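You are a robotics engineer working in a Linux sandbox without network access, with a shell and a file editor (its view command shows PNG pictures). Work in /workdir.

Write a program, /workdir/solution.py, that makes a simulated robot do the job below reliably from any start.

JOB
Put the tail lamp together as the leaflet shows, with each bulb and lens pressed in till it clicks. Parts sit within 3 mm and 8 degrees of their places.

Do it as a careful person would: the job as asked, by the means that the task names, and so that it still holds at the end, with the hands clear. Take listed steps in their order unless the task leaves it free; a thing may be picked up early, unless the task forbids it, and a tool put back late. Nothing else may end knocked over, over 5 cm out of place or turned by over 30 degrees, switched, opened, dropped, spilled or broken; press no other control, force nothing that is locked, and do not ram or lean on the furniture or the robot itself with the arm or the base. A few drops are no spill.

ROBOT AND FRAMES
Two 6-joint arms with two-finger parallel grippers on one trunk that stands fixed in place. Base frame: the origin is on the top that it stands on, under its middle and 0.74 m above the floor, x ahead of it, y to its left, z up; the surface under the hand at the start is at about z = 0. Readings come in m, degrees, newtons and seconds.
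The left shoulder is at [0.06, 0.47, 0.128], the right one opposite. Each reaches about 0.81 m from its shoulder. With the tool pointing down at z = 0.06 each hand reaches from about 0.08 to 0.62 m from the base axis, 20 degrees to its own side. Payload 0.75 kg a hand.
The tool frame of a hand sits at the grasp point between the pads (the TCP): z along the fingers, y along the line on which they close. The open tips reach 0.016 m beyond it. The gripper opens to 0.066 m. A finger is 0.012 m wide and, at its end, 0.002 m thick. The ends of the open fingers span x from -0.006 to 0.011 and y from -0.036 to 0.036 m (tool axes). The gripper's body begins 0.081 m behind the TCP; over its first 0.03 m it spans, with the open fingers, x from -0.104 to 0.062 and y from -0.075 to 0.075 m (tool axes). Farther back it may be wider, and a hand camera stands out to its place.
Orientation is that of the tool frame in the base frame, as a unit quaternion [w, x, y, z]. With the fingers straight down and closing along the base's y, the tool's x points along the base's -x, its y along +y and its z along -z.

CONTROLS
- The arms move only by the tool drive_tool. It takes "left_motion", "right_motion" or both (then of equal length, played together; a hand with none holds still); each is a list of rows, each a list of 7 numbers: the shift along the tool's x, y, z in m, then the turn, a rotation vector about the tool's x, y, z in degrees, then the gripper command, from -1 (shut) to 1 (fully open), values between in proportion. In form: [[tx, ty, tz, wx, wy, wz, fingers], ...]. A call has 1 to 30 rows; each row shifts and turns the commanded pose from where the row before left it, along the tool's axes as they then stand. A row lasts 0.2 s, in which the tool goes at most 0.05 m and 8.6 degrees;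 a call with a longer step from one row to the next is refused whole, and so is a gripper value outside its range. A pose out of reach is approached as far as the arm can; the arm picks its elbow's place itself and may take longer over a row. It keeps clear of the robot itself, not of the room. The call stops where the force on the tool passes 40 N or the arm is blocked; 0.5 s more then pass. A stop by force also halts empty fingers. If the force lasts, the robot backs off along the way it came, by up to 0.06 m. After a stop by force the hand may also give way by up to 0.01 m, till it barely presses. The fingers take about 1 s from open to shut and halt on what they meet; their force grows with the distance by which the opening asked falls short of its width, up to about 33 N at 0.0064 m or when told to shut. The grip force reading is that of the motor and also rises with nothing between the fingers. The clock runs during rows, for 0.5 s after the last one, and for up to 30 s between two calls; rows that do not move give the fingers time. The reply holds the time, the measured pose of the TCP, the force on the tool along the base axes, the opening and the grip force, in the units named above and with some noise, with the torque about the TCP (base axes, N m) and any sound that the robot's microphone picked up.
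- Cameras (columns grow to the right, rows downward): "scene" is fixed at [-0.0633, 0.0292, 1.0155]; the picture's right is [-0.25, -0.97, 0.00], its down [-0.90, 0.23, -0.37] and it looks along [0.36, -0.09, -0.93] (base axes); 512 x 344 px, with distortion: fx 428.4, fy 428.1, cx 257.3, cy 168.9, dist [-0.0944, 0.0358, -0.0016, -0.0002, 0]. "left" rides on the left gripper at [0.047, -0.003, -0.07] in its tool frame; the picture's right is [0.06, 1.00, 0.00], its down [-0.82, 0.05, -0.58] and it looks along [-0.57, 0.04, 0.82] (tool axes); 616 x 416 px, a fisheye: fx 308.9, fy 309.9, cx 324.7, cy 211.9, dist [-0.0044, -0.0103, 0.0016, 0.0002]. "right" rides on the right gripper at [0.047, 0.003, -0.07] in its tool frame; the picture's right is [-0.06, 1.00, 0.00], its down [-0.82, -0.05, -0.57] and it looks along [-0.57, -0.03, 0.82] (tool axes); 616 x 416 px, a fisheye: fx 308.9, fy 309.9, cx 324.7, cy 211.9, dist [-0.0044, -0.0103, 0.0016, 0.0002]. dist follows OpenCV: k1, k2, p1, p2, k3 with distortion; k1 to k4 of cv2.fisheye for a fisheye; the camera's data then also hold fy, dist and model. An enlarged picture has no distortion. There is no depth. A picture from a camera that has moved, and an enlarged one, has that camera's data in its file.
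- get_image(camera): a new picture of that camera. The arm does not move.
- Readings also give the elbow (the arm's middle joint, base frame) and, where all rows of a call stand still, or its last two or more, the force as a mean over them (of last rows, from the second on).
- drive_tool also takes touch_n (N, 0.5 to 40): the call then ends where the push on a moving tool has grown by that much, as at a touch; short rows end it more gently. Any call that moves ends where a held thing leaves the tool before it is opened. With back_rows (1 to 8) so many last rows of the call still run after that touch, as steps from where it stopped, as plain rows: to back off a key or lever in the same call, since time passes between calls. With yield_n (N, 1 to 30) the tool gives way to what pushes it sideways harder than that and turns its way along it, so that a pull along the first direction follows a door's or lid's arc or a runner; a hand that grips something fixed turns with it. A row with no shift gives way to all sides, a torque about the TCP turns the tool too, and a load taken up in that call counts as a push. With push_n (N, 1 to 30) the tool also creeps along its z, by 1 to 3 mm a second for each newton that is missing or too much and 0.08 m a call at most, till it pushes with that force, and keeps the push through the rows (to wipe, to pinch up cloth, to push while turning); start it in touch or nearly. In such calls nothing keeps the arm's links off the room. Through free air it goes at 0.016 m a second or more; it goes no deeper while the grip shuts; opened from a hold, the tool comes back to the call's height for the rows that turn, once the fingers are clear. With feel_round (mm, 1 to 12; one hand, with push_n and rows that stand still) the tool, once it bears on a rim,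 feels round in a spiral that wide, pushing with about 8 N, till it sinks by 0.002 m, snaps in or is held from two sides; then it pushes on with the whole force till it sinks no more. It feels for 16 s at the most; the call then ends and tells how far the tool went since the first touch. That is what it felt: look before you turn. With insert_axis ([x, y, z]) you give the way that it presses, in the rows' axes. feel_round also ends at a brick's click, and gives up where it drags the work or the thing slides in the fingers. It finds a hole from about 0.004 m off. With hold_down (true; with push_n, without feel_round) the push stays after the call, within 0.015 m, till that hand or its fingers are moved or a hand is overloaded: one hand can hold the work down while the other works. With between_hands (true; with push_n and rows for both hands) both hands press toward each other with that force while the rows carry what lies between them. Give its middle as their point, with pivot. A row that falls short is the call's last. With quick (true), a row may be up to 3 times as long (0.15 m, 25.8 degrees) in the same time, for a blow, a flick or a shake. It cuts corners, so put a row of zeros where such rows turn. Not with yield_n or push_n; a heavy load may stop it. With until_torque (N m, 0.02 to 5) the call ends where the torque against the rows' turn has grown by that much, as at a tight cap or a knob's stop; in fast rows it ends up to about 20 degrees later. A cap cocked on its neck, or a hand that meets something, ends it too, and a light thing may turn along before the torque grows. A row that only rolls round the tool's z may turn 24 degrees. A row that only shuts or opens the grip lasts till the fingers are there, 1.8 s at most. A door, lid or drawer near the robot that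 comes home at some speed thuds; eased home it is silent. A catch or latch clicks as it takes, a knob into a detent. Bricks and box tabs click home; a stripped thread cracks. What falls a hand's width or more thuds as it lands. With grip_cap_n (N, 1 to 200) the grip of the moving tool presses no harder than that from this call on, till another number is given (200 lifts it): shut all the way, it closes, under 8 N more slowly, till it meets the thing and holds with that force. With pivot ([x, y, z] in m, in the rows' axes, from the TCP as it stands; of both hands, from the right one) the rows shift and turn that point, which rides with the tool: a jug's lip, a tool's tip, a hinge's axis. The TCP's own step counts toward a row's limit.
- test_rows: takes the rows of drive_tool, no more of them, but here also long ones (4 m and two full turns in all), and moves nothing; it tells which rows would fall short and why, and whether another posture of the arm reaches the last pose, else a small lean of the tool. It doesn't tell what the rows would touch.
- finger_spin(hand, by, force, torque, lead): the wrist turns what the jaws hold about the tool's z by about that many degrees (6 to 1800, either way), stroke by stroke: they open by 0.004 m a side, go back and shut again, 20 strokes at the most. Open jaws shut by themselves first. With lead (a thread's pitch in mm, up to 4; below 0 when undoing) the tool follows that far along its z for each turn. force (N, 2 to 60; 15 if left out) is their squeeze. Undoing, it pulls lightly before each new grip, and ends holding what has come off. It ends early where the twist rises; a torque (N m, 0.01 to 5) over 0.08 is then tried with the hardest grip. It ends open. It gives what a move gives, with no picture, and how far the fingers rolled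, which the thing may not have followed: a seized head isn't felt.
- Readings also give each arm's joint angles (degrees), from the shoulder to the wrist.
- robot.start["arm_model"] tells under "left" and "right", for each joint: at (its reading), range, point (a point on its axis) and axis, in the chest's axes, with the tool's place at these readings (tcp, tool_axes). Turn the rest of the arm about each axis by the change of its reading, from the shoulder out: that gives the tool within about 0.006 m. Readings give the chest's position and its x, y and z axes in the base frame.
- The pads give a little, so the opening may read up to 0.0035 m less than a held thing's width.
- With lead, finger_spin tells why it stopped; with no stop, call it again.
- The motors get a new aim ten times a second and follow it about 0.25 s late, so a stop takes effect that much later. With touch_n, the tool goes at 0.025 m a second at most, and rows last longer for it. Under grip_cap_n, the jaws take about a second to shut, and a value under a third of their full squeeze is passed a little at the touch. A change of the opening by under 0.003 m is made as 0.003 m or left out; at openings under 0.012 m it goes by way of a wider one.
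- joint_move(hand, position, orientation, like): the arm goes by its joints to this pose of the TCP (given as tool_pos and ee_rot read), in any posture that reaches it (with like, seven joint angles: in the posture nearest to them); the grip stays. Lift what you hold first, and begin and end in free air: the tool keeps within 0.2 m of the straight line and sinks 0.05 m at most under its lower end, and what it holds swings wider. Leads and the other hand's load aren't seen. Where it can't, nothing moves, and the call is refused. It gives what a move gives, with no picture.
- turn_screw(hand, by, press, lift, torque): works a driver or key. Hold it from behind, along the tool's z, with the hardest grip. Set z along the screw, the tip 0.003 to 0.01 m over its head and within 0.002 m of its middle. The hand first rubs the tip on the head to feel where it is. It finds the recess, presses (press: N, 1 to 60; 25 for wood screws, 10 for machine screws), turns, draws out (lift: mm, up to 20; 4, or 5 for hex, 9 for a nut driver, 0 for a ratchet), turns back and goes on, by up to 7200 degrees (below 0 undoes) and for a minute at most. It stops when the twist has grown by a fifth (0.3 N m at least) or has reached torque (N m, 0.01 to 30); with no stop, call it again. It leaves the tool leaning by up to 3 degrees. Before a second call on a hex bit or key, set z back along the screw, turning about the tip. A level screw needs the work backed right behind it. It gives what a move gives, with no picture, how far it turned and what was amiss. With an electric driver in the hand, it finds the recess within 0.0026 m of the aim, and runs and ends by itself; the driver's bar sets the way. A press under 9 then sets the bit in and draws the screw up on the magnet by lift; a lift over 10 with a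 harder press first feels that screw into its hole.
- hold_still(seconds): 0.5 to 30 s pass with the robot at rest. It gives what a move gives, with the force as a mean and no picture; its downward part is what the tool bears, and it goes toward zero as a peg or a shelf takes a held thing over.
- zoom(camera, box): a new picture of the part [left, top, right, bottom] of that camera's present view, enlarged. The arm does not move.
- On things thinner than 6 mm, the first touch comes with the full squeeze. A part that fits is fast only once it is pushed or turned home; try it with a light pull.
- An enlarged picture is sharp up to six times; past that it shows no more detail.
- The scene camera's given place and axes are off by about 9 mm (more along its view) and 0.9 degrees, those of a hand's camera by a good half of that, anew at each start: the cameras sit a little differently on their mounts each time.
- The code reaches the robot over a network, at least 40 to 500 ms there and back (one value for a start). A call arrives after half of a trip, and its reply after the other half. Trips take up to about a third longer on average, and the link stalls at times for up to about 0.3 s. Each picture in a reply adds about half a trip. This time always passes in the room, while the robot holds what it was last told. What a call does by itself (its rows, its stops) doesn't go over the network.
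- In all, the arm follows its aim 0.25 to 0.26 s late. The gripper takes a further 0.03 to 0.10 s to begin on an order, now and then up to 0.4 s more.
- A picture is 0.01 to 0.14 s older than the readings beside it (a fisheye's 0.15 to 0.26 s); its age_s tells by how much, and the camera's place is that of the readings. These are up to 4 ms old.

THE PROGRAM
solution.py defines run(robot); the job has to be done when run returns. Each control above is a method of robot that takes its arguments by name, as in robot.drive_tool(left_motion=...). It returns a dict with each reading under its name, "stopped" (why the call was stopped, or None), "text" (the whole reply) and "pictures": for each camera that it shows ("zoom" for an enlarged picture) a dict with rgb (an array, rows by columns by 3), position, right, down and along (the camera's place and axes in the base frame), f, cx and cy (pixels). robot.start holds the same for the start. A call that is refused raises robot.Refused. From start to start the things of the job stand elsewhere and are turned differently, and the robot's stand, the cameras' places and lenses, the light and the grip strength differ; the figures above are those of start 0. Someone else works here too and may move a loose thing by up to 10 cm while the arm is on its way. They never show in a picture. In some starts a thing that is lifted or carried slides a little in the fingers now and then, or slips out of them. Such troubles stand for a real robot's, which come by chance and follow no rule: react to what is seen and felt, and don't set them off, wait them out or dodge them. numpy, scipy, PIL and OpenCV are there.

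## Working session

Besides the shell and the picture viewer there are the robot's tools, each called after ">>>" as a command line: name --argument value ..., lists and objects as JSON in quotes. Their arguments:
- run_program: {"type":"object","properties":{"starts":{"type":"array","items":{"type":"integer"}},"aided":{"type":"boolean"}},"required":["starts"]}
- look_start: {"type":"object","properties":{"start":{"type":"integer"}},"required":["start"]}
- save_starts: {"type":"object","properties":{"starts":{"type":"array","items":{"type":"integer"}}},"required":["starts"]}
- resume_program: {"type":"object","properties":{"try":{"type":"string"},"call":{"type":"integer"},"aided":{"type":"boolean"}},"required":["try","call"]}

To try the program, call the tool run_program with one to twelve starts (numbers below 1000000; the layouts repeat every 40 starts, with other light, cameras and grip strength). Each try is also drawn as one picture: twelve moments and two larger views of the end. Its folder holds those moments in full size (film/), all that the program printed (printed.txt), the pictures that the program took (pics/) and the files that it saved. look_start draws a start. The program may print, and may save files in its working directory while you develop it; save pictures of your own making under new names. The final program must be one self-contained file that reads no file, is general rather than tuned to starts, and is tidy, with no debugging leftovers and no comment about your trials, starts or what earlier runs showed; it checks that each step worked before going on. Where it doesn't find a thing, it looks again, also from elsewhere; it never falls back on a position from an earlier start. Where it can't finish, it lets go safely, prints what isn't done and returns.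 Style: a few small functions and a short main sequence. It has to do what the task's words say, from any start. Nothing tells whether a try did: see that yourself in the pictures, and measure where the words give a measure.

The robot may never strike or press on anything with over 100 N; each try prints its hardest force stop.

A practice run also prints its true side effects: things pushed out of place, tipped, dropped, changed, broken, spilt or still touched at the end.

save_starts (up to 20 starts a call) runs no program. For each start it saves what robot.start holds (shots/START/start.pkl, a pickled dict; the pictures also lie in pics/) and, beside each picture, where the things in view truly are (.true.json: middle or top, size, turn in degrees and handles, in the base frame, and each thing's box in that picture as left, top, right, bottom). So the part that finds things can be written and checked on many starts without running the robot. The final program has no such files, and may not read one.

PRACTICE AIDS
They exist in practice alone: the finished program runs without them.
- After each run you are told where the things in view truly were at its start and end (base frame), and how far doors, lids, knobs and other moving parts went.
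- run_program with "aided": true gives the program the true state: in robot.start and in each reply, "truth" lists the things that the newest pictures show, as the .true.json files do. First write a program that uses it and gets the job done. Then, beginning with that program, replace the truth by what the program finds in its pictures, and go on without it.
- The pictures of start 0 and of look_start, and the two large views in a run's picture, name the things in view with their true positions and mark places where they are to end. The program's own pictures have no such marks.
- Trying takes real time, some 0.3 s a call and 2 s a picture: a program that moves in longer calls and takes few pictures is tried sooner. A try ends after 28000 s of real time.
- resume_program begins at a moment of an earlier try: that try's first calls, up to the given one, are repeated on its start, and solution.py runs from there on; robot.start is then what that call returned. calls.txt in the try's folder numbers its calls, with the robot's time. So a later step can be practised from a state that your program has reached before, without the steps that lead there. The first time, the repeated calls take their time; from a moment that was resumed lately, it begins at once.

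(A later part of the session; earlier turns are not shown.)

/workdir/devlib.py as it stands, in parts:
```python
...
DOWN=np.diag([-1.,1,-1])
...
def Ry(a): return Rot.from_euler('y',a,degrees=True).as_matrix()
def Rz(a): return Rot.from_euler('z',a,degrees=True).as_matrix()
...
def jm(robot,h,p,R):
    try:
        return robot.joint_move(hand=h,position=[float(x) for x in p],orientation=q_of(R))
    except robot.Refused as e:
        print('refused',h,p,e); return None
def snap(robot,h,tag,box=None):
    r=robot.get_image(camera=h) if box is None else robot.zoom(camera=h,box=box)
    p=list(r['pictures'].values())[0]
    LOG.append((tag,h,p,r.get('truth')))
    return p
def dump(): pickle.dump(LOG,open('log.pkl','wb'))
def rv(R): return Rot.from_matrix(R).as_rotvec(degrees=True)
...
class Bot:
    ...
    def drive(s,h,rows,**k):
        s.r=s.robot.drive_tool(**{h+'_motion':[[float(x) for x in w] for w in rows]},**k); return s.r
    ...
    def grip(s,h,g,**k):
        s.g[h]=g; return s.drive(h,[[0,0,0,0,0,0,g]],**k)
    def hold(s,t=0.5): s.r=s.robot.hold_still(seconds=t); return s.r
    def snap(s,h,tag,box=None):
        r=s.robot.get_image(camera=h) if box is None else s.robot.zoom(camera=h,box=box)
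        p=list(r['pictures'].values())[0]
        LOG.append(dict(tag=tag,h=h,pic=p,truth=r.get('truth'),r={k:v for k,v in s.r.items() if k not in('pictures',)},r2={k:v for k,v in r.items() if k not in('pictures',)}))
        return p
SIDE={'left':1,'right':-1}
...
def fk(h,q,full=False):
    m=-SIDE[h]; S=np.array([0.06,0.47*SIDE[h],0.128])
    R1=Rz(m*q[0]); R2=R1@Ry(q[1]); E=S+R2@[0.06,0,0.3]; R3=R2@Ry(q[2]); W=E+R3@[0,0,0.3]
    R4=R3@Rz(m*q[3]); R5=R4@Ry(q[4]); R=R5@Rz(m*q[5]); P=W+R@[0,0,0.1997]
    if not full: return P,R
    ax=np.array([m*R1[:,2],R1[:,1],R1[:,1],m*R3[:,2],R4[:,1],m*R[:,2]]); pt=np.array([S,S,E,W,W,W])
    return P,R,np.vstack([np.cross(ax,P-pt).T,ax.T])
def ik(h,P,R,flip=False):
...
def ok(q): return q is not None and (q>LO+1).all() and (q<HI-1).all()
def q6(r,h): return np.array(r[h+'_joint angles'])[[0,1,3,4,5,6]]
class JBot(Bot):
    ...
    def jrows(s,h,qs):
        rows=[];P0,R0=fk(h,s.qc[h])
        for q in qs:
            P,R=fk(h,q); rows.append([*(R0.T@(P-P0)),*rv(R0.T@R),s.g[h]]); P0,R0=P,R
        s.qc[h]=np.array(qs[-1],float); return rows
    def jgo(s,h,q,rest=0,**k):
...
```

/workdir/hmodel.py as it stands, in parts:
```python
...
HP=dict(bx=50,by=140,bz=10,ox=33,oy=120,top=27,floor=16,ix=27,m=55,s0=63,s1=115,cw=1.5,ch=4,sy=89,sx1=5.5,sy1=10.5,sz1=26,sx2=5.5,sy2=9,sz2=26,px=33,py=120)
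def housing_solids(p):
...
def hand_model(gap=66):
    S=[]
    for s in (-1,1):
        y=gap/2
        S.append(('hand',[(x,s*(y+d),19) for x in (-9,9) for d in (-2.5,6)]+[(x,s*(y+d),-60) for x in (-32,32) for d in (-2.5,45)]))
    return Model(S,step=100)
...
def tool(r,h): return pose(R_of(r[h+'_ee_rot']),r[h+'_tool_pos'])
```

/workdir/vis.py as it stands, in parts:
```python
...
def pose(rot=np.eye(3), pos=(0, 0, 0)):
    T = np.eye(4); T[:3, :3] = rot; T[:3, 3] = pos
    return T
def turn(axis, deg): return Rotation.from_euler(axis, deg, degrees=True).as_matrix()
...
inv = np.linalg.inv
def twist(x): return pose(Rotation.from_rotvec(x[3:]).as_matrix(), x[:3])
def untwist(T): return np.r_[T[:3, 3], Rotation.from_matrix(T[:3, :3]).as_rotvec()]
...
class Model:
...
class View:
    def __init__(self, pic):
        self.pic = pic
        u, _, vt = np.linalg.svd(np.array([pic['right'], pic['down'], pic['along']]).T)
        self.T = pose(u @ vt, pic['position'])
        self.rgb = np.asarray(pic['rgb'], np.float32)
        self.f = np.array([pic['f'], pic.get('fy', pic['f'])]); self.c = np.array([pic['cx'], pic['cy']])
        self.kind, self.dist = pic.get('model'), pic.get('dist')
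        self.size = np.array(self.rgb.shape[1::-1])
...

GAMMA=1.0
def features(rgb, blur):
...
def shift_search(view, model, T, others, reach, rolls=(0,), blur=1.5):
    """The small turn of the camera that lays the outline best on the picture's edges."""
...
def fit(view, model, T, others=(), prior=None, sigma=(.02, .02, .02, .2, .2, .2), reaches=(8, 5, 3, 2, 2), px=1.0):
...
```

```bash
cd /workdir; python3 - <<'E'
s=open('hmodel.py').read()
import re
s=re.sub(r"HP=dict\(.*\)","HP=dict(bx=49.9,by=140,bz=10,bb=0.8,ox=30.9,oy=118,top=32.4,floor=20.85,ix=26,m=54.05,s0=63.05,s1=113.1,cw=2,ch=6,sy=88.05,sx1=5.5,sy1=11,sz1=31.4,sx2=5.05,sy2=8.5,sz2=31.4,px=32,py=119.1,pz=15.6)",s)
open('hmodel.py','w').write(s)
s=open('vis.py').read()
s=s.replace("GAMMA=1.0","GAMMA=1.5").replace("self.c = np.array([pic['cx'], pic['cy']])","self.c = np.array([pic['cx'], pic['cy']]) - 0.5")
open('vis.py','w').write(s)
E
cat > t6.py <<'E'
from hmodel import *
import pickle
HM=hand_model(); out=pickle.load(open('cal.pkl','rb')); M=Model(housing_solids(HP)); res=[]
TH=pose(turn('z',-1),(.318,.034,0))
for s,L,T,q in out:
    v=View(L['pic']); oth=[(HM,inv(v.T)@tool(L['r'],L['h']))]
    T,q,I=max((fit(v,M,shift_search(v,M,T@pose(pos=d),oth,9,(0,),1.5)[0],oth) for d in [(0,0,0),(0,0,-.005),(0,0,-.01)]),key=lambda x:x[1])
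    res.append(dict(s=s,h=L['h'],r=L['r'],qc=L['qc'],cam=v.T,T=T,q=q,H=I['H']))
pickle.dump(res,open('cal2.pkl','wb')); print(np.round([r['q'] for r in res],2))
E
python3 t6.py
cat > t7.py <<'E'
from hmodel import *
import pickle,devlib as D
from scipy.optimize import least_squares
np.set_printoptions(precision=2,suppress=True,linewidth=170)
res=pickle.load(open('cal2.pkl','rb'))
S=np.array([1e3,1e3,1e3,57.3,57.3,57.3])
def grav(h,q):
    # unit-ish gravity torques: point masses at elbow, wrist and hand
    P,R,J=D.fk(h,q,True); W=P-R@[0,0,.2]; C=P+R@[-.012,0,-.11]
    m=-D.SIDE[h]; Sx=np.array([0.06,0.47*D.SIDE[h],0.128]); E=Sx+D.Rz(m*q[0])@D.Ry(q[1])@[.06,0,.3]
    ax=J[3:].T; pts=[Sx,Sx,E,W,W,W]; t=np.zeros(6)
    for mass,c,n in((0.8,(Sx+E)/2,2),(0.9,(E+W)/2,3),(0.9,C,6)):
        for i in range(n): t[i]+=ax[i]@np.cross(c-pts[i],[0,0,-9.81*mass])
    return t
for mode in ('off','off+g','off+g+b','off+g+b+d'):
  print(mode)
  for s in (0,40,80):
    R=[r for r in res if r['s']==s and r['q']>0.6]
    prev={}
    for r in R:
        h=r['h']; r['tool']=tool(r['r'],h); r['qq']=D.ik(h,r['tool'][:3,3],r['tool'][:3,:3]); r['mount']=inv(r['tool'])@r['cam']; r['g']=grav(h,r['qq'])
        r['dir']=np.sign(r['qq']-prev.get(h,r['qq'])); prev[h]=r['qq']
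    def f(x,raw=False):
        TH=pose(turn('z',-1+x[2]),(.318+x[0]/1e3,.034+x[1]/1e3,x[3]/1e3)); o=[]
        for r in R:
            y=x[5:35] if r['h']=='left' else x[35:65]
            q=r['qq']+y[:6]+('g' in mode)*y[12:18]*r['g']+('b' in mode)*y[18:24]*np.tanh(r['g']/.03)+('d' in mode)*y[24:30]*r['dir']
            P,Rr=D.fk(r['h'],q); C=pose(Rr,P)@twist(y[6:12]/S)@r['mount']
            T=r['T'].copy(); T[:3,3]*=1+x[4]/100
            e=untwist(inv(TH)@C@T@pose(pos=(0,0,.02)))*S-[0,0,20,0,0,0]
            o.append(e if raw else e/[.5,.5,.5,.2,.2,.2])
        if raw: return np.array(o)
        pr=np.r_[50,50,10,2,1,np.tile(np.r_[[2]*6,4,4,4,.5,.5,.5,[3]*6,[1.5]*12],2)]
        return np.r_[np.ravel(o),x/pr]
    x=least_squares(f,np.zeros(65),loss='soft_l1').x; e=f(x,True)
    print(s,'rms',np.sqrt((e**2).mean(0)),'H',x[:5])
    if mode!='off':
      for y in (x[5:35],x[35:]): print('   ',y[:6],y[6:12],y[12:18],y[18:24] if 'b' in mode else '',y[24:] if 'd' in mode else '')
E
python3 t7.py
```

```text
[0.85 0.68 0.76 0.85 0.85 0.76 0.84 0.76 0.79 0.54 0.82 0.84 0.83 0.82
 0.82 0.9  0.88 0.79 0.79 0.86 0.84 0.9  0.82 0.85 0.73 0.84 0.85 0.76
 0.8  0.71 0.6  0.84 0.85 0.78 0.8  0.79 0.82 0.84 0.8  0.81 0.81 0.88
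 0.81 0.86 0.81 0.84 0.82 0.78 0.83 0.96 0.78 0.74 0.8  0.89 0.82 0.88
 0.78 0.76 0.8  0.88 0.78 0.61 0.84 0.82 0.9  0.8  0.82 0.83 0.81 0.8
 0.87 0.8 ]
off
0 rms [0.25 0.2  0.28 0.06 0.17 0.05] H [-0.76 -3.97  0.96 -0.2  -0.05]
40 rms [0.27 1.59 0.34 0.31 0.19 0.21] H [-0.03 -4.19  0.83  0.01 -0.54]
80 rms [0.38 0.26 0.28 0.12 0.12 0.18] H [-1.19 -2.63  0.91  0.27 -0.07]
off+g
0 rms [0.26 0.18 0.27 0.05 0.14 0.05] H [-1.15 -4.48  0.92  0.9  -0.01]
    [-0.88 -0.43 -0.03  2.08 -0.44  0.77] [-1.49 -1.26  0.58 -0.38 -0.46 -0.05] [ 0.    0.01  0.12 -0.46 -0.18  0.21]  
    [-0.71 -0.7   0.61  1.43  0.3   0.66] [ 1.04 -1.31  2.74  0.04 -0.11  0.04] [-0.    0.03 -0.09  0.03 -0.05  0.55]  
40 rms [0.28 1.57 0.31 0.31 0.19 0.2 ] H [-0.27 -3.42  0.9   0.04 -0.45]
    [-0.92 -0.73  0.65  2.05 -0.16  1.35] [ 3.21  2.12 -7.04 -0.33  0.31 -0.07] [ 0.    0.03 -0.08  0.21  0.34 -0.9 ]  
    [-0.68 -0.06  0.52  1.46  0.22  0.49] [ 1.28 -1.54 -0.37 -0.06 -0.19  0.03] [-0.   -0.01 -0.14 -0.17  0.2   0.65]  
80 rms [0.37 0.25 0.25 0.11 0.1  0.18] H [-1.7  -2.31  0.92  1.16 -0.18]
    [-1.01 -0.91  0.47  2.04 -0.09  1.16] [-6.73  0.35  2.94 -0.23 -0.11 -0.06] [-0.    0.04  0.01  0.08  0.2   0.45]  
    [-0.65 -0.41 -0.07  1.46  0.15  0.25] [ 1.25  1.54 -5.74  0.02 -0.77  0.02] [ 0.    0.02  0.03 -0.3   0.03  0.76]  
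off+g+b
0 rms [0.25 0.18 0.27 0.06 0.14 0.05] H [-1.12 -4.52  0.93  0.92  0.05]
    [-0.88 -0.26  0.05  2.09 -0.44  0.77] [-1.43 -1.24  0.45 -0.38 -0.45 -0.05] [ 0.    0.01  0.09 -0.26 -0.31  0.17] [ 0.   -0.15  0.03 -0.04  0.02  0.01] 
    [-0.72 -0.48  0.45  1.43  0.3   0.64] [ 1.09 -1.29  2.74  0.04 -0.11  0.04] [ 0.    0.04 -0.12 -0.14  0.06 -0.05] [-0.   -0.27  0.25  0.04 -0.01  0.04] 
40 rms [0.28 1.58 0.31 0.31 0.19 0.19] H [-0.28 -3.34  0.89  0.01 -0.44]
    [-0.93 -0.49  0.46  2.05 -0.15  1.37] [ 3.22  2.12 -6.95 -0.33  0.31 -0.07] [-0.    0.04 -0.09  0.14  0.37 -0.  ] [-0.   -0.27  0.26  0.03 -0.01 -0.12] 
    [-0.67 -0.02  0.36  1.46  0.22  0.49] [ 1.3  -1.54 -0.43 -0.05 -0.19  0.03] [-0.   -0.01 -0.15 -0.18  0.27  0.05] [-0.   -0.01  0.2  -0.   -0.01  0.04] 
80 rms [0.36 0.25 0.24 0.11 0.1  0.18] H [-1.76 -2.25  0.92  1.31 -0.21]
    [-1.01 -0.62  0.3   2.04 -0.08  1.16] [-6.77  0.32  3.03 -0.22 -0.11 -0.06] [-0.    0.04  0.01  0.19  0.22  0.18] [-0.   -0.34  0.17 -0.02  0.    0.04] 
    [-0.64 -0.26 -0.07  1.45  0.17  0.27] [ 1.24  1.53 -5.73  0.03 -0.77  0.02] [ 0.    0.02  0.03 -0.09  0.03  0.19] [-0.   -0.15 -0.04 -0.05  0.    0.05] 
off+g+b+d
0 rms [0.21 0.16 0.24 0.05 0.13 0.05] H [-1.3  -4.18  0.92  1.23 -0.03]
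    [-0.87 -0.25  0.44  2.06 -0.48  0.78] [-1.54 -1.3   0.32 -0.36 -0.45 -0.05] [-0.   -0.   -0.04 -0.38 -0.34  0.19] [-0.   -0.14  0.24 -0.02  0.02 -0.  ] [ 0.   -0.07 -0.17 -0.   -0.12 -0.02]
    [-0.68 -0.41  0.57  1.42  0.37  0.67] [ 1.05 -1.31  2.75  0.03 -0.11  0.04] [ 0.    0.03 -0.19 -0.1  -0.14  0.  ] [-0.   -0.23  0.31  0.03  0.02  0.01] [-0.01  0.01 -0.01 -0.01  0.    0.07]
40 rms [0.25 1.52 0.29 0.32 0.18 0.19] H [-0.44 -3.42  0.87  0.15 -0.48]
    [-0.91 -0.62  0.36  2.09 -0.1   1.36] [ 3.04  2.11 -6.63 -0.32  0.27 -0.07] [ 0.    0.06 -0.06  0.23  0.66 -0.03] [-0.   -0.34  0.2   0.03 -0.01 -0.1 ] [ 0.03 -0.02  0.    0.05  0.04 -0.04]
    [-0.66 -0.02  0.28  1.46  0.22  0.53] [ 1.29 -1.5  -0.4  -0.06 -0.2   0.03] [-0.   -0.01 -0.12 -0.25  0.16  0.01] [ 0.   -0.01  0.16  0.01 -0.    0.06] [ 0.    0.02  0.01 -0.01  0.01 -0.04]
80 rms [0.31 0.19 0.23 0.11 0.09 0.17] H [-2.09 -2.56  0.9   1.48 -0.29]
    [-0.94 -0.57  0.27  2.03 -0.1   1.2 ] [-6.69  0.44  2.88 -0.23 -0.08 -0.06] [-0.    0.03  0.02  0.19  0.36  0.17] [ 0.   -0.32  0.15 -0.08 -0.04  0.05] [ 0.02 -0.01 -0.03 -0.04 -0.01 -0.02]
    [-0.62 -0.33  0.18  1.44  0.15  0.31] [ 1.15  1.56 -5.39  0.01 -0.78  0.02] [-0.    0.02 -0.03  0.19  0.13  0.15] [ 0.   -0.18  0.1  -0.08  0.    0.03] [ 0.02  0.   -0.01  0.06  0.03  0.  ]
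```

```bash
cd /workdir; cat > t8.py <<'E'
from devlib import *
import warnings; warnings.simplefilter('ignore')
np.set_printoptions(precision=0,suppress=True)
# giver left: camera towards the other hand, taker right: camera towards its own shoulder
out=[]
for x in (.18,.22,.26):
 for y in (-.1,0,.1,.2):
  for az in (60,75,90,105,120):
   for a in (20,35,50,65):
    RA=Rz(az)@Ry(a)@DOWN; RB=Rz(az)@Ry(a-120)@DOWN
    P=np.array([x,y,.12]); 
    qa=ik('left',P,RA); qb=ik('right',P,RB)
    if ok(qa) and ok(qb):
        m=min(qa[4],qb[4],(175-abs(qa[5]))*1.5,(175-abs(qb[5]))*1.5,qa[2]-20,qb[2]-20,160-qa[2],160-qb[2],(150-abs(qa[3])),(150-abs(qb[3])))
        out.append((m,x,y,az,a,qa,qb))
out.sort(key=lambda o:-o[0])
for o in out[:12]: print(*o)
print()
for o in out:
    if o[1]==.22 and o[3] in(90,) and o[2] in (0,.1): print(*o)
print(Rz(90)@Ry(45)@DOWN*10)
for P in ([.33,.14,.05],[.33,-.12,.05],[.17,-.12,.05],[.17,.14,.05]): print(ik('right',P,Rz(90)@Ry(-30)@DOWN))
E
python3 t8.py
```

```text
32.661288881379896 0.18 0 120 35 [  80.    9.  107.  -22.   33. -144.] [  54.   26.  116.  106.   72. -143.]
31.764943096154838 0.22 -0.1 120 35 [  78.   28.   78.  -15.   42. -154.] [  37.   21.  126.   93.   82. -147.]
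31.020917566147958 0.22 0 120 35 [  75.   10.  105.  -16.   32. -154.] [  49.   29.  110.  101.   74. -139.]
29.26959096849211 0.26 0.1 90 50 [ 47.  -1. 128.  71.  33.  81.] [  62.   27.   99.  117.   29. -130.]
28.928330230356668 0.26 0.1 105 35 [ 57.  -2. 121.  22.  29. 145.] [  56.   37.   94.  116.   56. -137.]
27.82072747857815 0.18 0.1 120 35 [  77.   -8.  128.  -21.   28. -147.] [  61.   37.   94.  108.   63. -134.]
27.221042032554735 0.18 0.1 60 50 [ 50.   1. 125.  63.  53.  70.] [  86.   24.  105. -123.   30.  136.]
27.06486418080047 0.18 -0.1 120 35 [  82.   27.   80.  -19.   42. -147.] [  42.   17.  133.   98.   80. -150.]
26.970332424893495 0.26 0 90 50 [ 58.  12. 110.  64.  27.  96.] [  55.   15.  120.  119.   39. -139.]
26.935176795223022 0.26 0 90 65 [ 55.  14. 118. 110.  33.  50.] [  57.   12.  113.   81.   27. -101.]
26.59516228349312 0.22 0.1 105 35 [ 63.  -6. 125.  15.  27. 157.] [  61.   34.  100.  122.   55. -142.]
26.59006502269349 0.26 0.2 60 65 [ 21.   8. 127.  66.  78.  45.] [ 77.  43.  60. -33.  27.  40.]

23.005543339182182 0.22 0.1 90 50 [ 54.  -5. 133.  74.  28.  83.] [  67.   25.  104.  127.   27. -138.]
22.31904303419396 0.22 0 90 65 [ 61.  11. 123. 119.  30.  44.] [  62.    9.  118.   87.   22. -103.]
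21.434382455691832 0.22 0 90 50 [ 63.   9. 115.  66.  22.  98.] [  60.   12.  125.  129.   36. -146.]
19.179119693165603 0.22 0.1 90 65 [ 50.  -2. 141. 112.  39.  42.] [ 69.  23.  96.  66.  19. -77.]
6.655725921023901 0.22 0 90 35 [ 66.  11. 104.  24.  35. 139.] [  59.   19.  129.  143.   58. -161.]
2.673122332607875 0.22 0.1 90 35 [ 58.  -4. 123.  33.  34. 125.] [  67.   30.  108.  147.   47. -159.]
0.35685164562821114 0.22 0 90 20 [ 68.  17.  90.   9.  54. 154.] [  60.   29.  128.  150.   80. -168.]
-5.107114058561422 0.22 0.1 90 20 [ 62.   1. 112.  12.  49. 146.] [  67.   38.  107.  155.   67. -166.]
[[ -0. -10.  -0.]
 [ -7.   0.  -7.]
 [  7.   0.  -7.]]
[ 62.  54.  42.  16.  58. -33.]
[ 43.  14. 114.  37.  37. -74.]
[ 66.  -1. 134.  33.  22. -51.]
[ 78.  40.  69.   9.  42. -17.]
```

```bash
cd /workdir; cat >> devlib.py <<'E'
def qfine(r,h):
    q=q6(r,h).astype(float); p,R=pose(r,h); P,Q,J=fk(h,q,True)
    e=np.r_[p-P,np.radians(rv(R@Q.T))]; w=np.r_[[1/1e-4]*3,[1/np.radians(.05)]*3]
    A=np.vstack([J*w[:,None]*np.pi/180,np.eye(6)/.05]); return q+np.linalg.lstsq(A,np.r_[e*w,np.zeros(6)],rcond=None)[0]
def tau(r,h): return fk(h,q6(r,h),True)[2].T@np.r_[r[h+'_force'],r[h+'_wrist_torque']]
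E
cat devlib.py > solution.py; cat >> solution.py <<'E'
def run(robot):
    b=JBot(robot); rec=[]
    Q={'left':ik('left',[.25,.15,.12],Rz(-90)@Ry(-30)@DOWN),'right':ik('right',[.28,-.12,.12],DOWN)}
    for h in Q: b.jgo(h,Q[h]+[0,0,-3,0,0,0]); 
    for h in Q: b.r=jm(robot,h,*fk(h,Q[h])); b.qc[h]=Q[h]
    for s in list(range(0,-9,-1))+list(range(-8,9))+list(range(8,-9,-1)):
        m={h+'_motion':[[float(x) for x in w] for w in b.jrows(h,[Q[h]+s*.15])] for h in Q}
        b.r=robot.drive_tool(**m)
        rec.append({h:(b.qc[h].copy(),qfine(b.r,h),tau(b.r,h)) for h in Q})
    pickle.dump(rec,open('rec.pkl','wb'))
    RA=Rz(90)@Ry(52)@DOWN; RB=Rz(90)@Ry(52-120)@DOWN; P=np.array([.24,.06,.14])
    b.jgo('right',ik('right',P-RB[:,2]*.10,RB))
    b.jgo('left',ik('left',P,RA),rest=2)
    for g in (1,0.3,-.4,-.9):
        b.grip('left',g); print(g,b.r['left_finger_gap'],b.r['left_finger_force']); b.hold(); b.snap('left','f'); b.snap('left','fz',[195,90,455,350])
    b.snap('right','o',[120,10,520,410])
    b.grip('right',0)
    for d in (.06,.04,.03,.02,.015,.01,.005,0):
        T=P+RA[:,2]*.008+RA[:,0]*.018-RB[:,2]*(.006+d)
        rows=b.jrows('right',[b.qc['right']*.5+.5*ik('right',T,RB),ik('right',T,RB)])
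        print(robot.test_rows(right_motion=rows)['text'][:200].replace('\n',' '))
        b.drive('right',rows); print(d,b.r['stopped'],(b.pose('right')[0]-T)*1000,b.r['right_force'])
    b.snap('right','o'); b.snap('left','o'); b.snap('scene','s')
    print(b.r['text'])
    dump()
E
```

```text
(no output)
```

>>> run_program --starts '[0,5,11,18]'

```text
start 0: the program ran to its end; ended at 104 s after 86 calls; force stops 0; side effects: none; picture: runs/008_start0/film.png
truly, at the start (base frame, m): lamp reflector middle [0.437, 0.269, 0.013], turned -179.0 degrees; stop bulb middle [0.346, 0.402, 0.013], turned 33.0 degrees; amber bulb middle [0.362, 0.114, 0.018], turned 89.0 degrees; amber bulb middle [0.202, 0.365, 0.008], turned -26.0 degrees; stop lens middle [0.403, -0.166, 0.023], turned 73.0 degrees; indicator lens middle [0.284, -0.21, 0.02], turned 115.0 degrees; indicator lens middle [0.218, -0.321, 0.02], turned 151.0 degrees; leaflet middle [0.569, 0.014, 0.133], turned -91.0 degrees
truly, at the end (base frame, m): lamp reflector middle [0.437, 0.269, 0.013], turned -179.0 degrees; stop bulb middle [0.346, 0.402, 0.013], turned 33.0 degrees; amber bulb middle [0.362, 0.114, 0.018], turned 89.0 degrees; amber bulb middle [0.202, 0.365, 0.008], turned -26.0 degrees; stop lens middle [0.403, -0.166, 0.023], turned 73.0 degrees; indicator lens middle [0.284, -0.21, 0.02], turned 115.0 degrees; indicator lens middle [0.218, -0.321, 0.02], turned 151.0 degrees; leaflet middle [0.569, 0.014, 0.133], turned -91.0 degrees
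1 0.066 0.0
0.3 0.043 0.1
-0.4 0.02 0.0
-0.9 0.004 0.0
every row is in reach
0.06 None [ -0.6     -5.7199 -11.2829] [-4.2, -7.6, 1.4]
every row is in reach
0.04 None [-0.3    -5.8636 -9.8908] [-3.4, -7.2, 1.1]
every row is in reach
0.03 None [  1.1     -6.1354 -10.0447] [-3.4, -8.2, 2.2]
every row is in reach
0.02 None [  0.4     -7.5072 -10.4987] [-2.2, -7.7, 2.7]
every row is in reach
0.015 None [  1.2     -6.5431 -11.6256] [-3.3, -8.1, 2.0]
every row is in reach
0.01 None [  0.      -5.8791 -12.0526] [-3.4, -8.3, 1.3]
every row is in reach
0.005 None [  0.      -5.215  -11.1796] [-3.0, -8.2, 1.5]
every row is in reach
0 None [ -0.4     -5.4509 -11.1065] [-2.5, -8.3, 2.4]
time_s: 101.5
left_tool_pos: [0.2396, 0.0612, 0.1322]
left_ee_rot: [-0.306, -0.637, 0.639, -0.303]
left_force: [0.0, 1.5, 0.0]
left_wrist_torque: [-0.03, -0.06, -0.01]
left_finger_gap: 0.004
left_finger_force: 0.0
left_joint angles: [54.5, 0.8, 0.0, 123.6, 70.2, 28.9, 88.1]
left_elbow: [0.097, 0.4179, 0.4271]
right_tool_pos: [0.2396, 0.0316, 0.1404]
right_ee_rot: [0.384, -0.587, 0.596, 0.391]
right_force: [-2.5, -8.3, 2.4]
right_wrist_torque: [0.04, 0.06, 0.08]
right_finger_gap: 0.033
right_finger_force: 0.0
right_joint angles: [60.5, 13.8, 0.0, 114.3, 111.2, 29.1, -125.9]
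right_elbow: [0.124, -0.357, 0.4051]
right joints allow a turn about the tool's z of: [300.0, -50.0]
chest position: [-0.0, 0.0001, 0.1281]
chest axes: [[1.0, 0.0, 0.0], [0.0, 1.0, 0.0], [0.0, 0.0, 1.0]]

start 5: the program ran to its end; ended at 72 s after 86 calls; force stops 0; side effects: none; picture: runs/008_start5/film.png
truly, at the start (base frame, m): lamp reflector middle [0.416, 0.255, 0.013], turned 90.0 degrees; stop bulb middle [0.198, 0.369, 0.014], turned 61.0 degrees; amber bulb middle [0.399, 0.375, 0.008], turned 126.0 degrees; amber bulb middle [0.346, 0.25, 0.008], turned 154.0 degrees; stop lens middle [0.3, -0.248, 0.023], turned -122.0 degrees; indicator lens middle [0.416, -0.162, 0.02], turned -155.0 degrees; indicator lens middle [0.082, -0.244, 0.02], turned -179.0 degrees; leaflet middle [0.571, 0.051, 0.133], turned -90.0 degrees
truly, at the end (base frame, m): lamp reflector middle [0.416, 0.255, 0.013], turned 90.0 degrees; stop bulb middle [0.198, 0.369, 0.014], turned 61.0 degrees; amber bulb middle [0.399, 0.375, 0.008], turned 126.0 degrees; amber bulb middle [0.346, 0.25, 0.008], turned 154.0 degrees; stop lens middle [0.3, -0.248, 0.023], turned -122.0 degrees; indicator lens middle [0.416, -0.162, 0.02], turned -155.0 degrees; indicator lens middle [0.082, -0.244, 0.02], turned -179.0 degrees; leaflet middle [0.571, 0.051, 0.133], turned -90.0 degrees
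1 0.066 0.0
0.3 0.043 0.1
-0.4 0.02 0.1
-0.9 0.004 0.0
every row is in reach
0.06 None [ -0.5     -5.8199 -10.5829] [-3.5, -7.9, 0.4]
every row is in reach
0.04 None [ -0.2     -6.2636 -10.9908] [-3.6, -8.1, 1.2]
every row is in reach
0.03 None [  0.6     -5.9354 -11.2447] [-2.3, -7.7, 2.0]
every row is in reach
0.02 None [  0.1     -5.9072 -11.1987] [-3.1, -7.9, 2.2]
every row is in reach
0.015 None [  1.2     -6.2431 -11.3256] [-2.7, -8.6, 1.8]
every row is in reach
0.01 None [  0.9     -5.9791 -11.7526] [-1.8, -8.0, 1.6]
every row is in reach
0.005 None [  0.5     -6.215  -11.3796] [-2.8, -8.0, 2.5]
every row is in reach
0 None [  0.2     -6.0509 -11.1065] [-3.7, -9.4, 1.6]
time_s: 71.5
left_tool_pos: [0.24, 0.0625, 0.1319]
left_ee_rot: [0.306, 0.64, -0.636, 0.302]
left_force: [-0.1, 1.6, -0.1]
left_wrist_torque: [0.0, -0.05, -0.06]
left_finger_gap: 0.004
left_finger_force: 0.0
left_joint angles: [54.4, 0.6, 0.0, 123.8, 70.6, 28.9, 88.1]
left_elbow: [0.097, 0.4191, 0.427]
right_tool_pos: [0.2402, 0.031, 0.1404]
right_ee_rot: [0.386, -0.587, 0.595, 0.39]
right_force: [-3.7, -9.4, 1.6]
right_wrist_torque: [-0.02, 0.09, 0.07]
right_finger_gap: 0.033
right_finger_force: 0.0
right_joint angles: [60.5, 13.8, 0.0, 114.3, 111.8, 29.1, -126.6]
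right_elbow: [0.124, -0.357, 0.4049]
right joints allow a turn about the tool's z of: [300.0, -50.0]
chest position: [0.0001, 0.0, 0.1281]
chest axes: [[1.0, 0.0, 0.0], [0.0, 1.0, 0.0], [0.0, 0.0, 1.0]]

start 11: the program ran to its end; ended at 69 s after 86 calls; force stops 0; side effects: none; picture: runs/008_start11/film.png
truly, at the start (base frame, m): lamp reflector middle [0.436, 0.283, 0.013], turned 154.0 degrees; stop bulb middle [0.093, 0.219, 0.013], turned -45.0 degrees; amber bulb middle [0.413, 0.012, 0.008], turned 170.0 degrees; amber bulb middle [0.305, 0.267, 0.008], turned 97.0 degrees; stop lens middle [0.367, -0.207, 0.023], turned 126.0 degrees; indicator lens middle [0.099, -0.148, 0.02], turned 1.0 degrees; indicator lens middle [0.184, -0.273, 0.02], turned 158.0 degrees; leaflet middle [0.571, 0.012, 0.133], turned -92.0 degrees
truly, at the end (base frame, m): lamp reflector middle [0.436, 0.283, 0.013], turned 154.0 degrees; stop bulb middle [0.093, 0.219, 0.013], turned -45.0 degrees; amber bulb middle [0.413, 0.012, 0.008], turned 170.0 degrees; amber bulb middle [0.305, 0.267, 0.008], turned 97.0 degrees; stop lens middle [0.367, -0.207, 0.023], turned 126.0 degrees; indicator lens middle [0.099, -0.148, 0.02], turned 1.0 degrees; indicator lens middle [0.184, -0.273, 0.02], turned 158.0 degrees; leaflet middle [0.571, 0.012, 0.133], turned -92.0 degrees
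1 0.0659 0.0
0.3 0.043 0.1
-0.4 0.0199 0.0
-0.9 0.004 0.0
every row is in reach
0.06 None [ -1.7     -5.8199 -10.6829] [-5.0, -8.2, 1.7]
every row is in reach
0.04 None [ -1.1     -5.6636 -11.1908] [-2.7, -8.0, 0.9]
every row is in reach
0.03 None [ -0.7     -5.2354 -11.1447] [-3.6, -8.3, 1.2]
every row is in reach
0.02 None [ -0.9     -6.0072 -11.3987] [-3.5, -8.8, 2.2]
every row is in reach
0.015 None [  0.      -5.1431 -11.6256] [-3.3, -8.2, 1.8]
every row is in reach
0.01 None [  0.2     -5.8791 -11.3526] [-3.9, -8.7, 2.5]
every row is in reach
0.005 None [ -0.5     -6.415  -11.3796] [-4.2, -8.6, 1.2]
every row is in reach
0 None [  0.      -5.7509 -11.9065] [-3.4, -9.1, 2.3]
time_s: 68.5
left_tool_pos: [0.2397, 0.0619, 0.1328]
left_ee_rot: [0.307, 0.639, -0.636, 0.305]
left_force: [0.2, 0.9, 1.4]
left_wrist_torque: [0.01, -0.01, 0.05]
left_finger_gap: 0.004
left_finger_force: 0.1
left_joint angles: [54.5, 0.6, 0.0, 123.9, 71.1, 28.6, 87.5]
left_elbow: [0.096, 0.4189, 0.4272]
right_tool_pos: [0.24, 0.0313, 0.1396]
right_ee_rot: [0.385, -0.587, 0.595, 0.391]
right_force: [-3.4, -9.1, 2.3]
right_wrist_torque: [-0.01, 0.04, 0.09]
right_finger_gap: 0.033
right_finger_force: 0.0
right_joint angles: [60.5, 13.9, 0.0, 114.3, 111.8, 29.2, -126.7]
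right_elbow: [0.124, -0.3571, 0.405]
right joints allow a turn about the tool's z of: [300.0, -50.0]
chest position: [0.0003, -0.0, 0.1279]
chest axes: [[1.0, 0.0, 0.0], [0.0, 1.0, 0.0], [0.0, 0.0, 1.0]]

start 18: the program ran to its end; ended at 76 s after 86 calls; force stops 0; side effects: none; picture: runs/008_start18/film.png
truly, at the start (base frame, m): lamp reflector middle [0.061, 0.117, 0.013], turned -20.0 degrees; stop bulb middle [0.327, 0.265, 0.013], turned -54.0 degrees; amber bulb middle [0.39, 0.229, 0.008], turned -157.0 degrees; amber bulb middle [0.229, 0.007, 0.008], turned 46.0 degrees; stop lens middle [0.222, -0.181, 0.023], turned 30.0 degrees; indicator lens middle [0.329, -0.364, 0.02], turned -135.0 degrees; indicator lens middle [0.189, -0.311, 0.02], turned -56.0 degrees; leaflet middle [0.573, 0.045, 0.133], turned -89.0 degrees
truly, at the end (base frame, m): lamp reflector middle [0.061, 0.117, 0.013], turned -20.0 degrees; stop bulb middle [0.327, 0.265, 0.013], turned -54.0 degrees; amber bulb middle [0.39, 0.229, 0.008], turned -157.0 degrees; amber bulb middle [0.229, 0.007, 0.008], turned 46.0 degrees; stop lens middle [0.222, -0.181, 0.023], turned 30.0 degrees; indicator lens middle [0.329, -0.364, 0.02], turned -135.0 degrees; indicator lens middle [0.189, -0.311, 0.02], turned -56.0 degrees; leaflet middle [0.573, 0.045, 0.133], turned -89.0 degrees
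1 0.0661 0.0
0.3 0.0431 0.0
-0.4 0.0199 0.1
-0.9 0.0039 0.0
every row is in reach
0.06 None [  0.      -5.4199 -11.2829] [-4.0, -7.0, 0.9]
every row is in reach
0.04 None [ -0.5     -5.6636 -11.2908] [-3.2, -7.9, 1.6]
every row is in reach
0.03 None [  0.3     -5.9354 -10.5447] [-3.1, -7.3, 1.5]
every row is in reach
0.02 None [ -0.4     -5.7072 -10.5987] [-3.2, -7.8, 1.5]
every row is in reach
0.015 None [  0.      -5.0431 -11.0256] [-3.6, -8.2, 2.2]
every row is in reach
0.01 None [  0.1     -5.5791 -10.1526] [-3.0, -8.3, 1.5]
every row is in reach
0.005 None [  0.5     -4.715  -11.2796] [-2.9, -6.9, 0.8]
every row is in reach
0 None [ -0.3     -5.0509 -11.0065] [-3.7, -7.9, 1.1]
time_s: 75.4
left_tool_pos: [0.2397, 0.0617, 0.1326]
left_ee_rot: [0.306, 0.641, -0.636, 0.302]
left_force: [-2.0, 2.5, -0.1]
left_wrist_torque: [-0.04, -0.1, -0.02]
left_finger_gap: 0.0039
left_finger_force: 0.0
left_joint angles: [54.6, 0.6, 0.0, 123.7, 69.9, 28.7, 88.9]
left_elbow: [0.0959, 0.4189, 0.427]
right_tool_pos: [0.2397, 0.032, 0.1405]
right_ee_rot: [0.388, -0.585, 0.594, 0.391]
right_force: [-3.7, -7.9, 1.1]
right_wrist_torque: [0.08, 0.08, 0.1]
right_finger_gap: 0.033
right_finger_force: 0.1
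right_joint angles: [60.6, 13.9, 0.0, 114.4, 112.8, 29.2, -127.5]
right_elbow: [0.1238, -0.3568, 0.4051]
right joints allow a turn about the tool's z of: [300.0, -50.0]
chest position: [-0.0001, -0.0001, 0.128]
chest axes: [[1.0, 0.0, 0.0], [0.0, 1.0, 0.0], [0.0, 0.0, 1.0]]
```

```bash
cd /workdir && ls && cat devlib.py && ls runs
```

```text
HP.pkl
HP1.0.pkl
HP1.5.pkl
HP1.6.pkl
HP2.2.pkl
ba.py
cal.pkl
cal2.pkl
devlib.py
hmodel.py
pics
runs
sheet.py
shots
solution.py
start0
t1.py
t2.py
t3.py
t4.py
t5.py
t6.py
t7.py
t8.py
v
vis.py
import numpy as np, pickle, cv2, time
from scipy.spatial.transform import Rotation as Rot
np.set_printoptions(precision=4,suppress=True,linewidth=160)
def R_of(q): return Rot.from_quat([q[1],q[2],q[3],q[0]]).as_matrix()
def q_of(R):
    q=Rot.from_matrix(R).as_quat(); return [float(q[3]),float(q[0]),float(q[1]),float(q[2])]
DOWN=np.diag([-1.,1,-1])
def Rx(a): return Rot.from_euler('x',a,degrees=True).as_matrix()
def Ry(a): return Rot.from_euler('y',a,degrees=True).as_matrix()
def Rz(a): return Rot.from_euler('z',a,degrees=True).as_matrix()
LOG=[]
def jm(robot,h,p,R):
    try:
        return robot.joint_move(hand=h,position=[float(x) for x in p],orientation=q_of(R))
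    except robot.Refused as e:
        print('refused',h,p,e); return None
def snap(robot,h,tag,box=None):
    r=robot.get_image(camera=h) if box is None else robot.zoom(camera=h,box=box)
    p=list(r['pictures'].values())[0]
    LOG.append((tag,h,p,r.get('truth')))
    return p
def dump(): pickle.dump(LOG,open('log.pkl','wb'))
def rv(R): return Rot.from_matrix(R).as_rotvec(degrees=True)
def pose(r,h): return np.array(r[h+'_tool_pos']),R_of(r[h+'_ee_rot'])
class Bot:
    def __init__(s,robot): s.robot=robot; s.r=robot.start; s.g={'left':1.,'right':1.}
    def pose(s,h): return pose(s.r,h)
    def q(s,h): return np.array(s.r[h+'_joint angles'])
    def drive(s,h,rows,**k):
        s.r=s.robot.drive_tool(**{h+'_motion':[[float(x) for x in w] for w in rows]},**k); return s.r
    def rows(s,h,p,R,step=0.04,turn=7.):
        p0,R0=s.pose(h); w=rv(R0.T@R); d=np.array(p)-p0
        n=int(max(1,np.ceil(np.linalg.norm(d)/step),np.ceil(np.linalg.norm(w)/turn)))
        out=[];Rc=R0
        for i in range(n):
            out.append([*(Rc.T@d/n),*(w/n),s.g[h]]); Rc=Rc@Rot.from_rotvec(w/n,degrees=True).as_matrix()
        return out
    def go(s,h,p,R,**k):
        rows=s.rows(h,p,R,**k)
        for i in range(0,len(rows),30): s.drive(h,rows[i:i+30])
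        if s.r['stopped']: print('STOP',s.r['stopped'])
        return s.r
    def shift(s,h,d,n=1,rest=0,**k):
        R=s.pose(h)[1]
        return s.drive(h,[[*(R.T@np.array(d)/n),0,0,0,s.g[h]]]*n+[[0,0,0,0,0,0,s.g[h]]]*rest,**k)
    def grip(s,h,g,**k):
        s.g[h]=g; return s.drive(h,[[0,0,0,0,0,0,g]],**k)
    def hold(s,t=0.5): s.r=s.robot.hold_still(seconds=t); return s.r
    def snap(s,h,tag,box=None):
        r=s.robot.get_image(camera=h) if box is None else s.robot.zoom(camera=h,box=box)
        p=list(r['pictures'].values())[0]
        LOG.append(dict(tag=tag,h=h,pic=p,truth=r.get('truth'),r={k:v for k,v in s.r.items() if k not in('pictures',)},r2={k:v for k,v in r.items() if k not in('pictures',)}))
        return p
SIDE={'left':1,'right':-1}
LO=np.array([-175,-104,2,-175,-105,-175.]);HI=np.array([175,70,178,175,126,175.])
def fk(h,q,full=False):
    m=-SIDE[h]; S=np.array([0.06,0.47*SIDE[h],0.128])
    R1=Rz(m*q[0]); R2=R1@Ry(q[1]); E=S+R2@[0.06,0,0.3]; R3=R2@Ry(q[2]); W=E+R3@[0,0,0.3]
    R4=R3@Rz(m*q[3]); R5=R4@Ry(q[4]); R=R5@Rz(m*q[5]); P=W+R@[0,0,0.1997]
    if not full: return P,R
    ax=np.array([m*R1[:,2],R1[:,1],R1[:,1],m*R3[:,2],R4[:,1],m*R[:,2]]); pt=np.array([S,S,E,W,W,W])
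    return P,R,np.vstack([np.cross(ax,P-pt).T,ax.T])
def ik(h,P,R,flip=False):
    m=-SIDE[h]; W=np.array(P)-R@[0,0,0.1997]-[0.06,0.47*SIDE[h],0.128]
    a=np.degrees(np.arctan2(W[1],W[0])); r=np.hypot(W[0],W[1]); d=np.linalg.norm(W); L=np.hypot(.06,.3)
    c=(d*d-L*L-.09)/(2*L*.3)
    if abs(c)>1: return None
    bend=np.arccos(c); off=np.degrees(np.arctan2(.06,.3))
    q2=np.degrees(np.arctan2(r,W[2])-np.arctan2(.3*np.sin(bend),L+.3*c))-off; q3=np.degrees(bend)+off
    e=Rot.from_matrix((Rz(a)@Ry(q2+q3)).T@R).as_euler('ZYZ',degrees=True)
    if flip: e=np.array([(e[0]+360)%360-180,-e[1],(e[2]+360)%360-180])
    return np.array([m*a,q2,q3,m*e[0],e[1],m*e[2]])
def ok(q): return q is not None and (q>LO+1).all() and (q<HI-1).all()
def q6(r,h): return np.array(r[h+'_joint angles'])[[0,1,3,4,5,6]]
class JBot(Bot):
    def __init__(s,robot):
        super().__init__(robot); s.qc={h:ik(h,s.pose(h)[0],DOWN) for h in SIDE}
    def jrows(s,h,qs):
        rows=[];P0,R0=fk(h,s.qc[h])
        for q in qs:
            P,R=fk(h,q); rows.append([*(R0.T@(P-P0)),*rv(R0.T@R),s.g[h]]); P0,R0=P,R
        s.qc[h]=np.array(qs[-1],float); return rows
    def jgo(s,h,q,rest=0,**k):
        q0=s.qc[h]
        for n in range(1,200):
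            qs=[q0+(q-q0)*(i+1)/n for i in range(n)]
            s.qc[h]=q0; rows=s.jrows(h,qs); a=np.array(rows)
            if np.linalg.norm(a[:,:3],axis=1).max()<0.045 and np.linalg.norm(a[:,3:6],axis=1).max()<8.4: break
        rows+=[[0]*6+[s.g[h]]]*rest
        for i in range(0,len(rows),30): s.drive(h,rows[i:i+30],**k)
        if s.r['stopped']: print('STOP',s.r['stopped'])
        return s.r
def qfine(r,h):
    q=q6(r,h).astype(float); p,R=pose(r,h); P,Q,J=fk(h,q,True)
    e=np.r_[p-P,np.radians(rv(R@Q.T))]; w=np.r_[[1/1e-4]*3,[1/np.radians(.05)]*3]
    A=np.vstack([J*w[:,None]*np.pi/180,np.eye(6)/.05]); return q+np.linalg.lstsq(A,np.r_[e*w,np.zeros(6)],rcond=None)[0]
def tau(r,h): return fk(h,q6(r,h),True)[2].T@np.r_[r[h+'_force'],r[h+'_wrist_torque']]
002_start1
004_start0
005_start0
006_start0
007_start0
007_start40
007_start80
008_start0
008_start11
008_start18
008_start5
```

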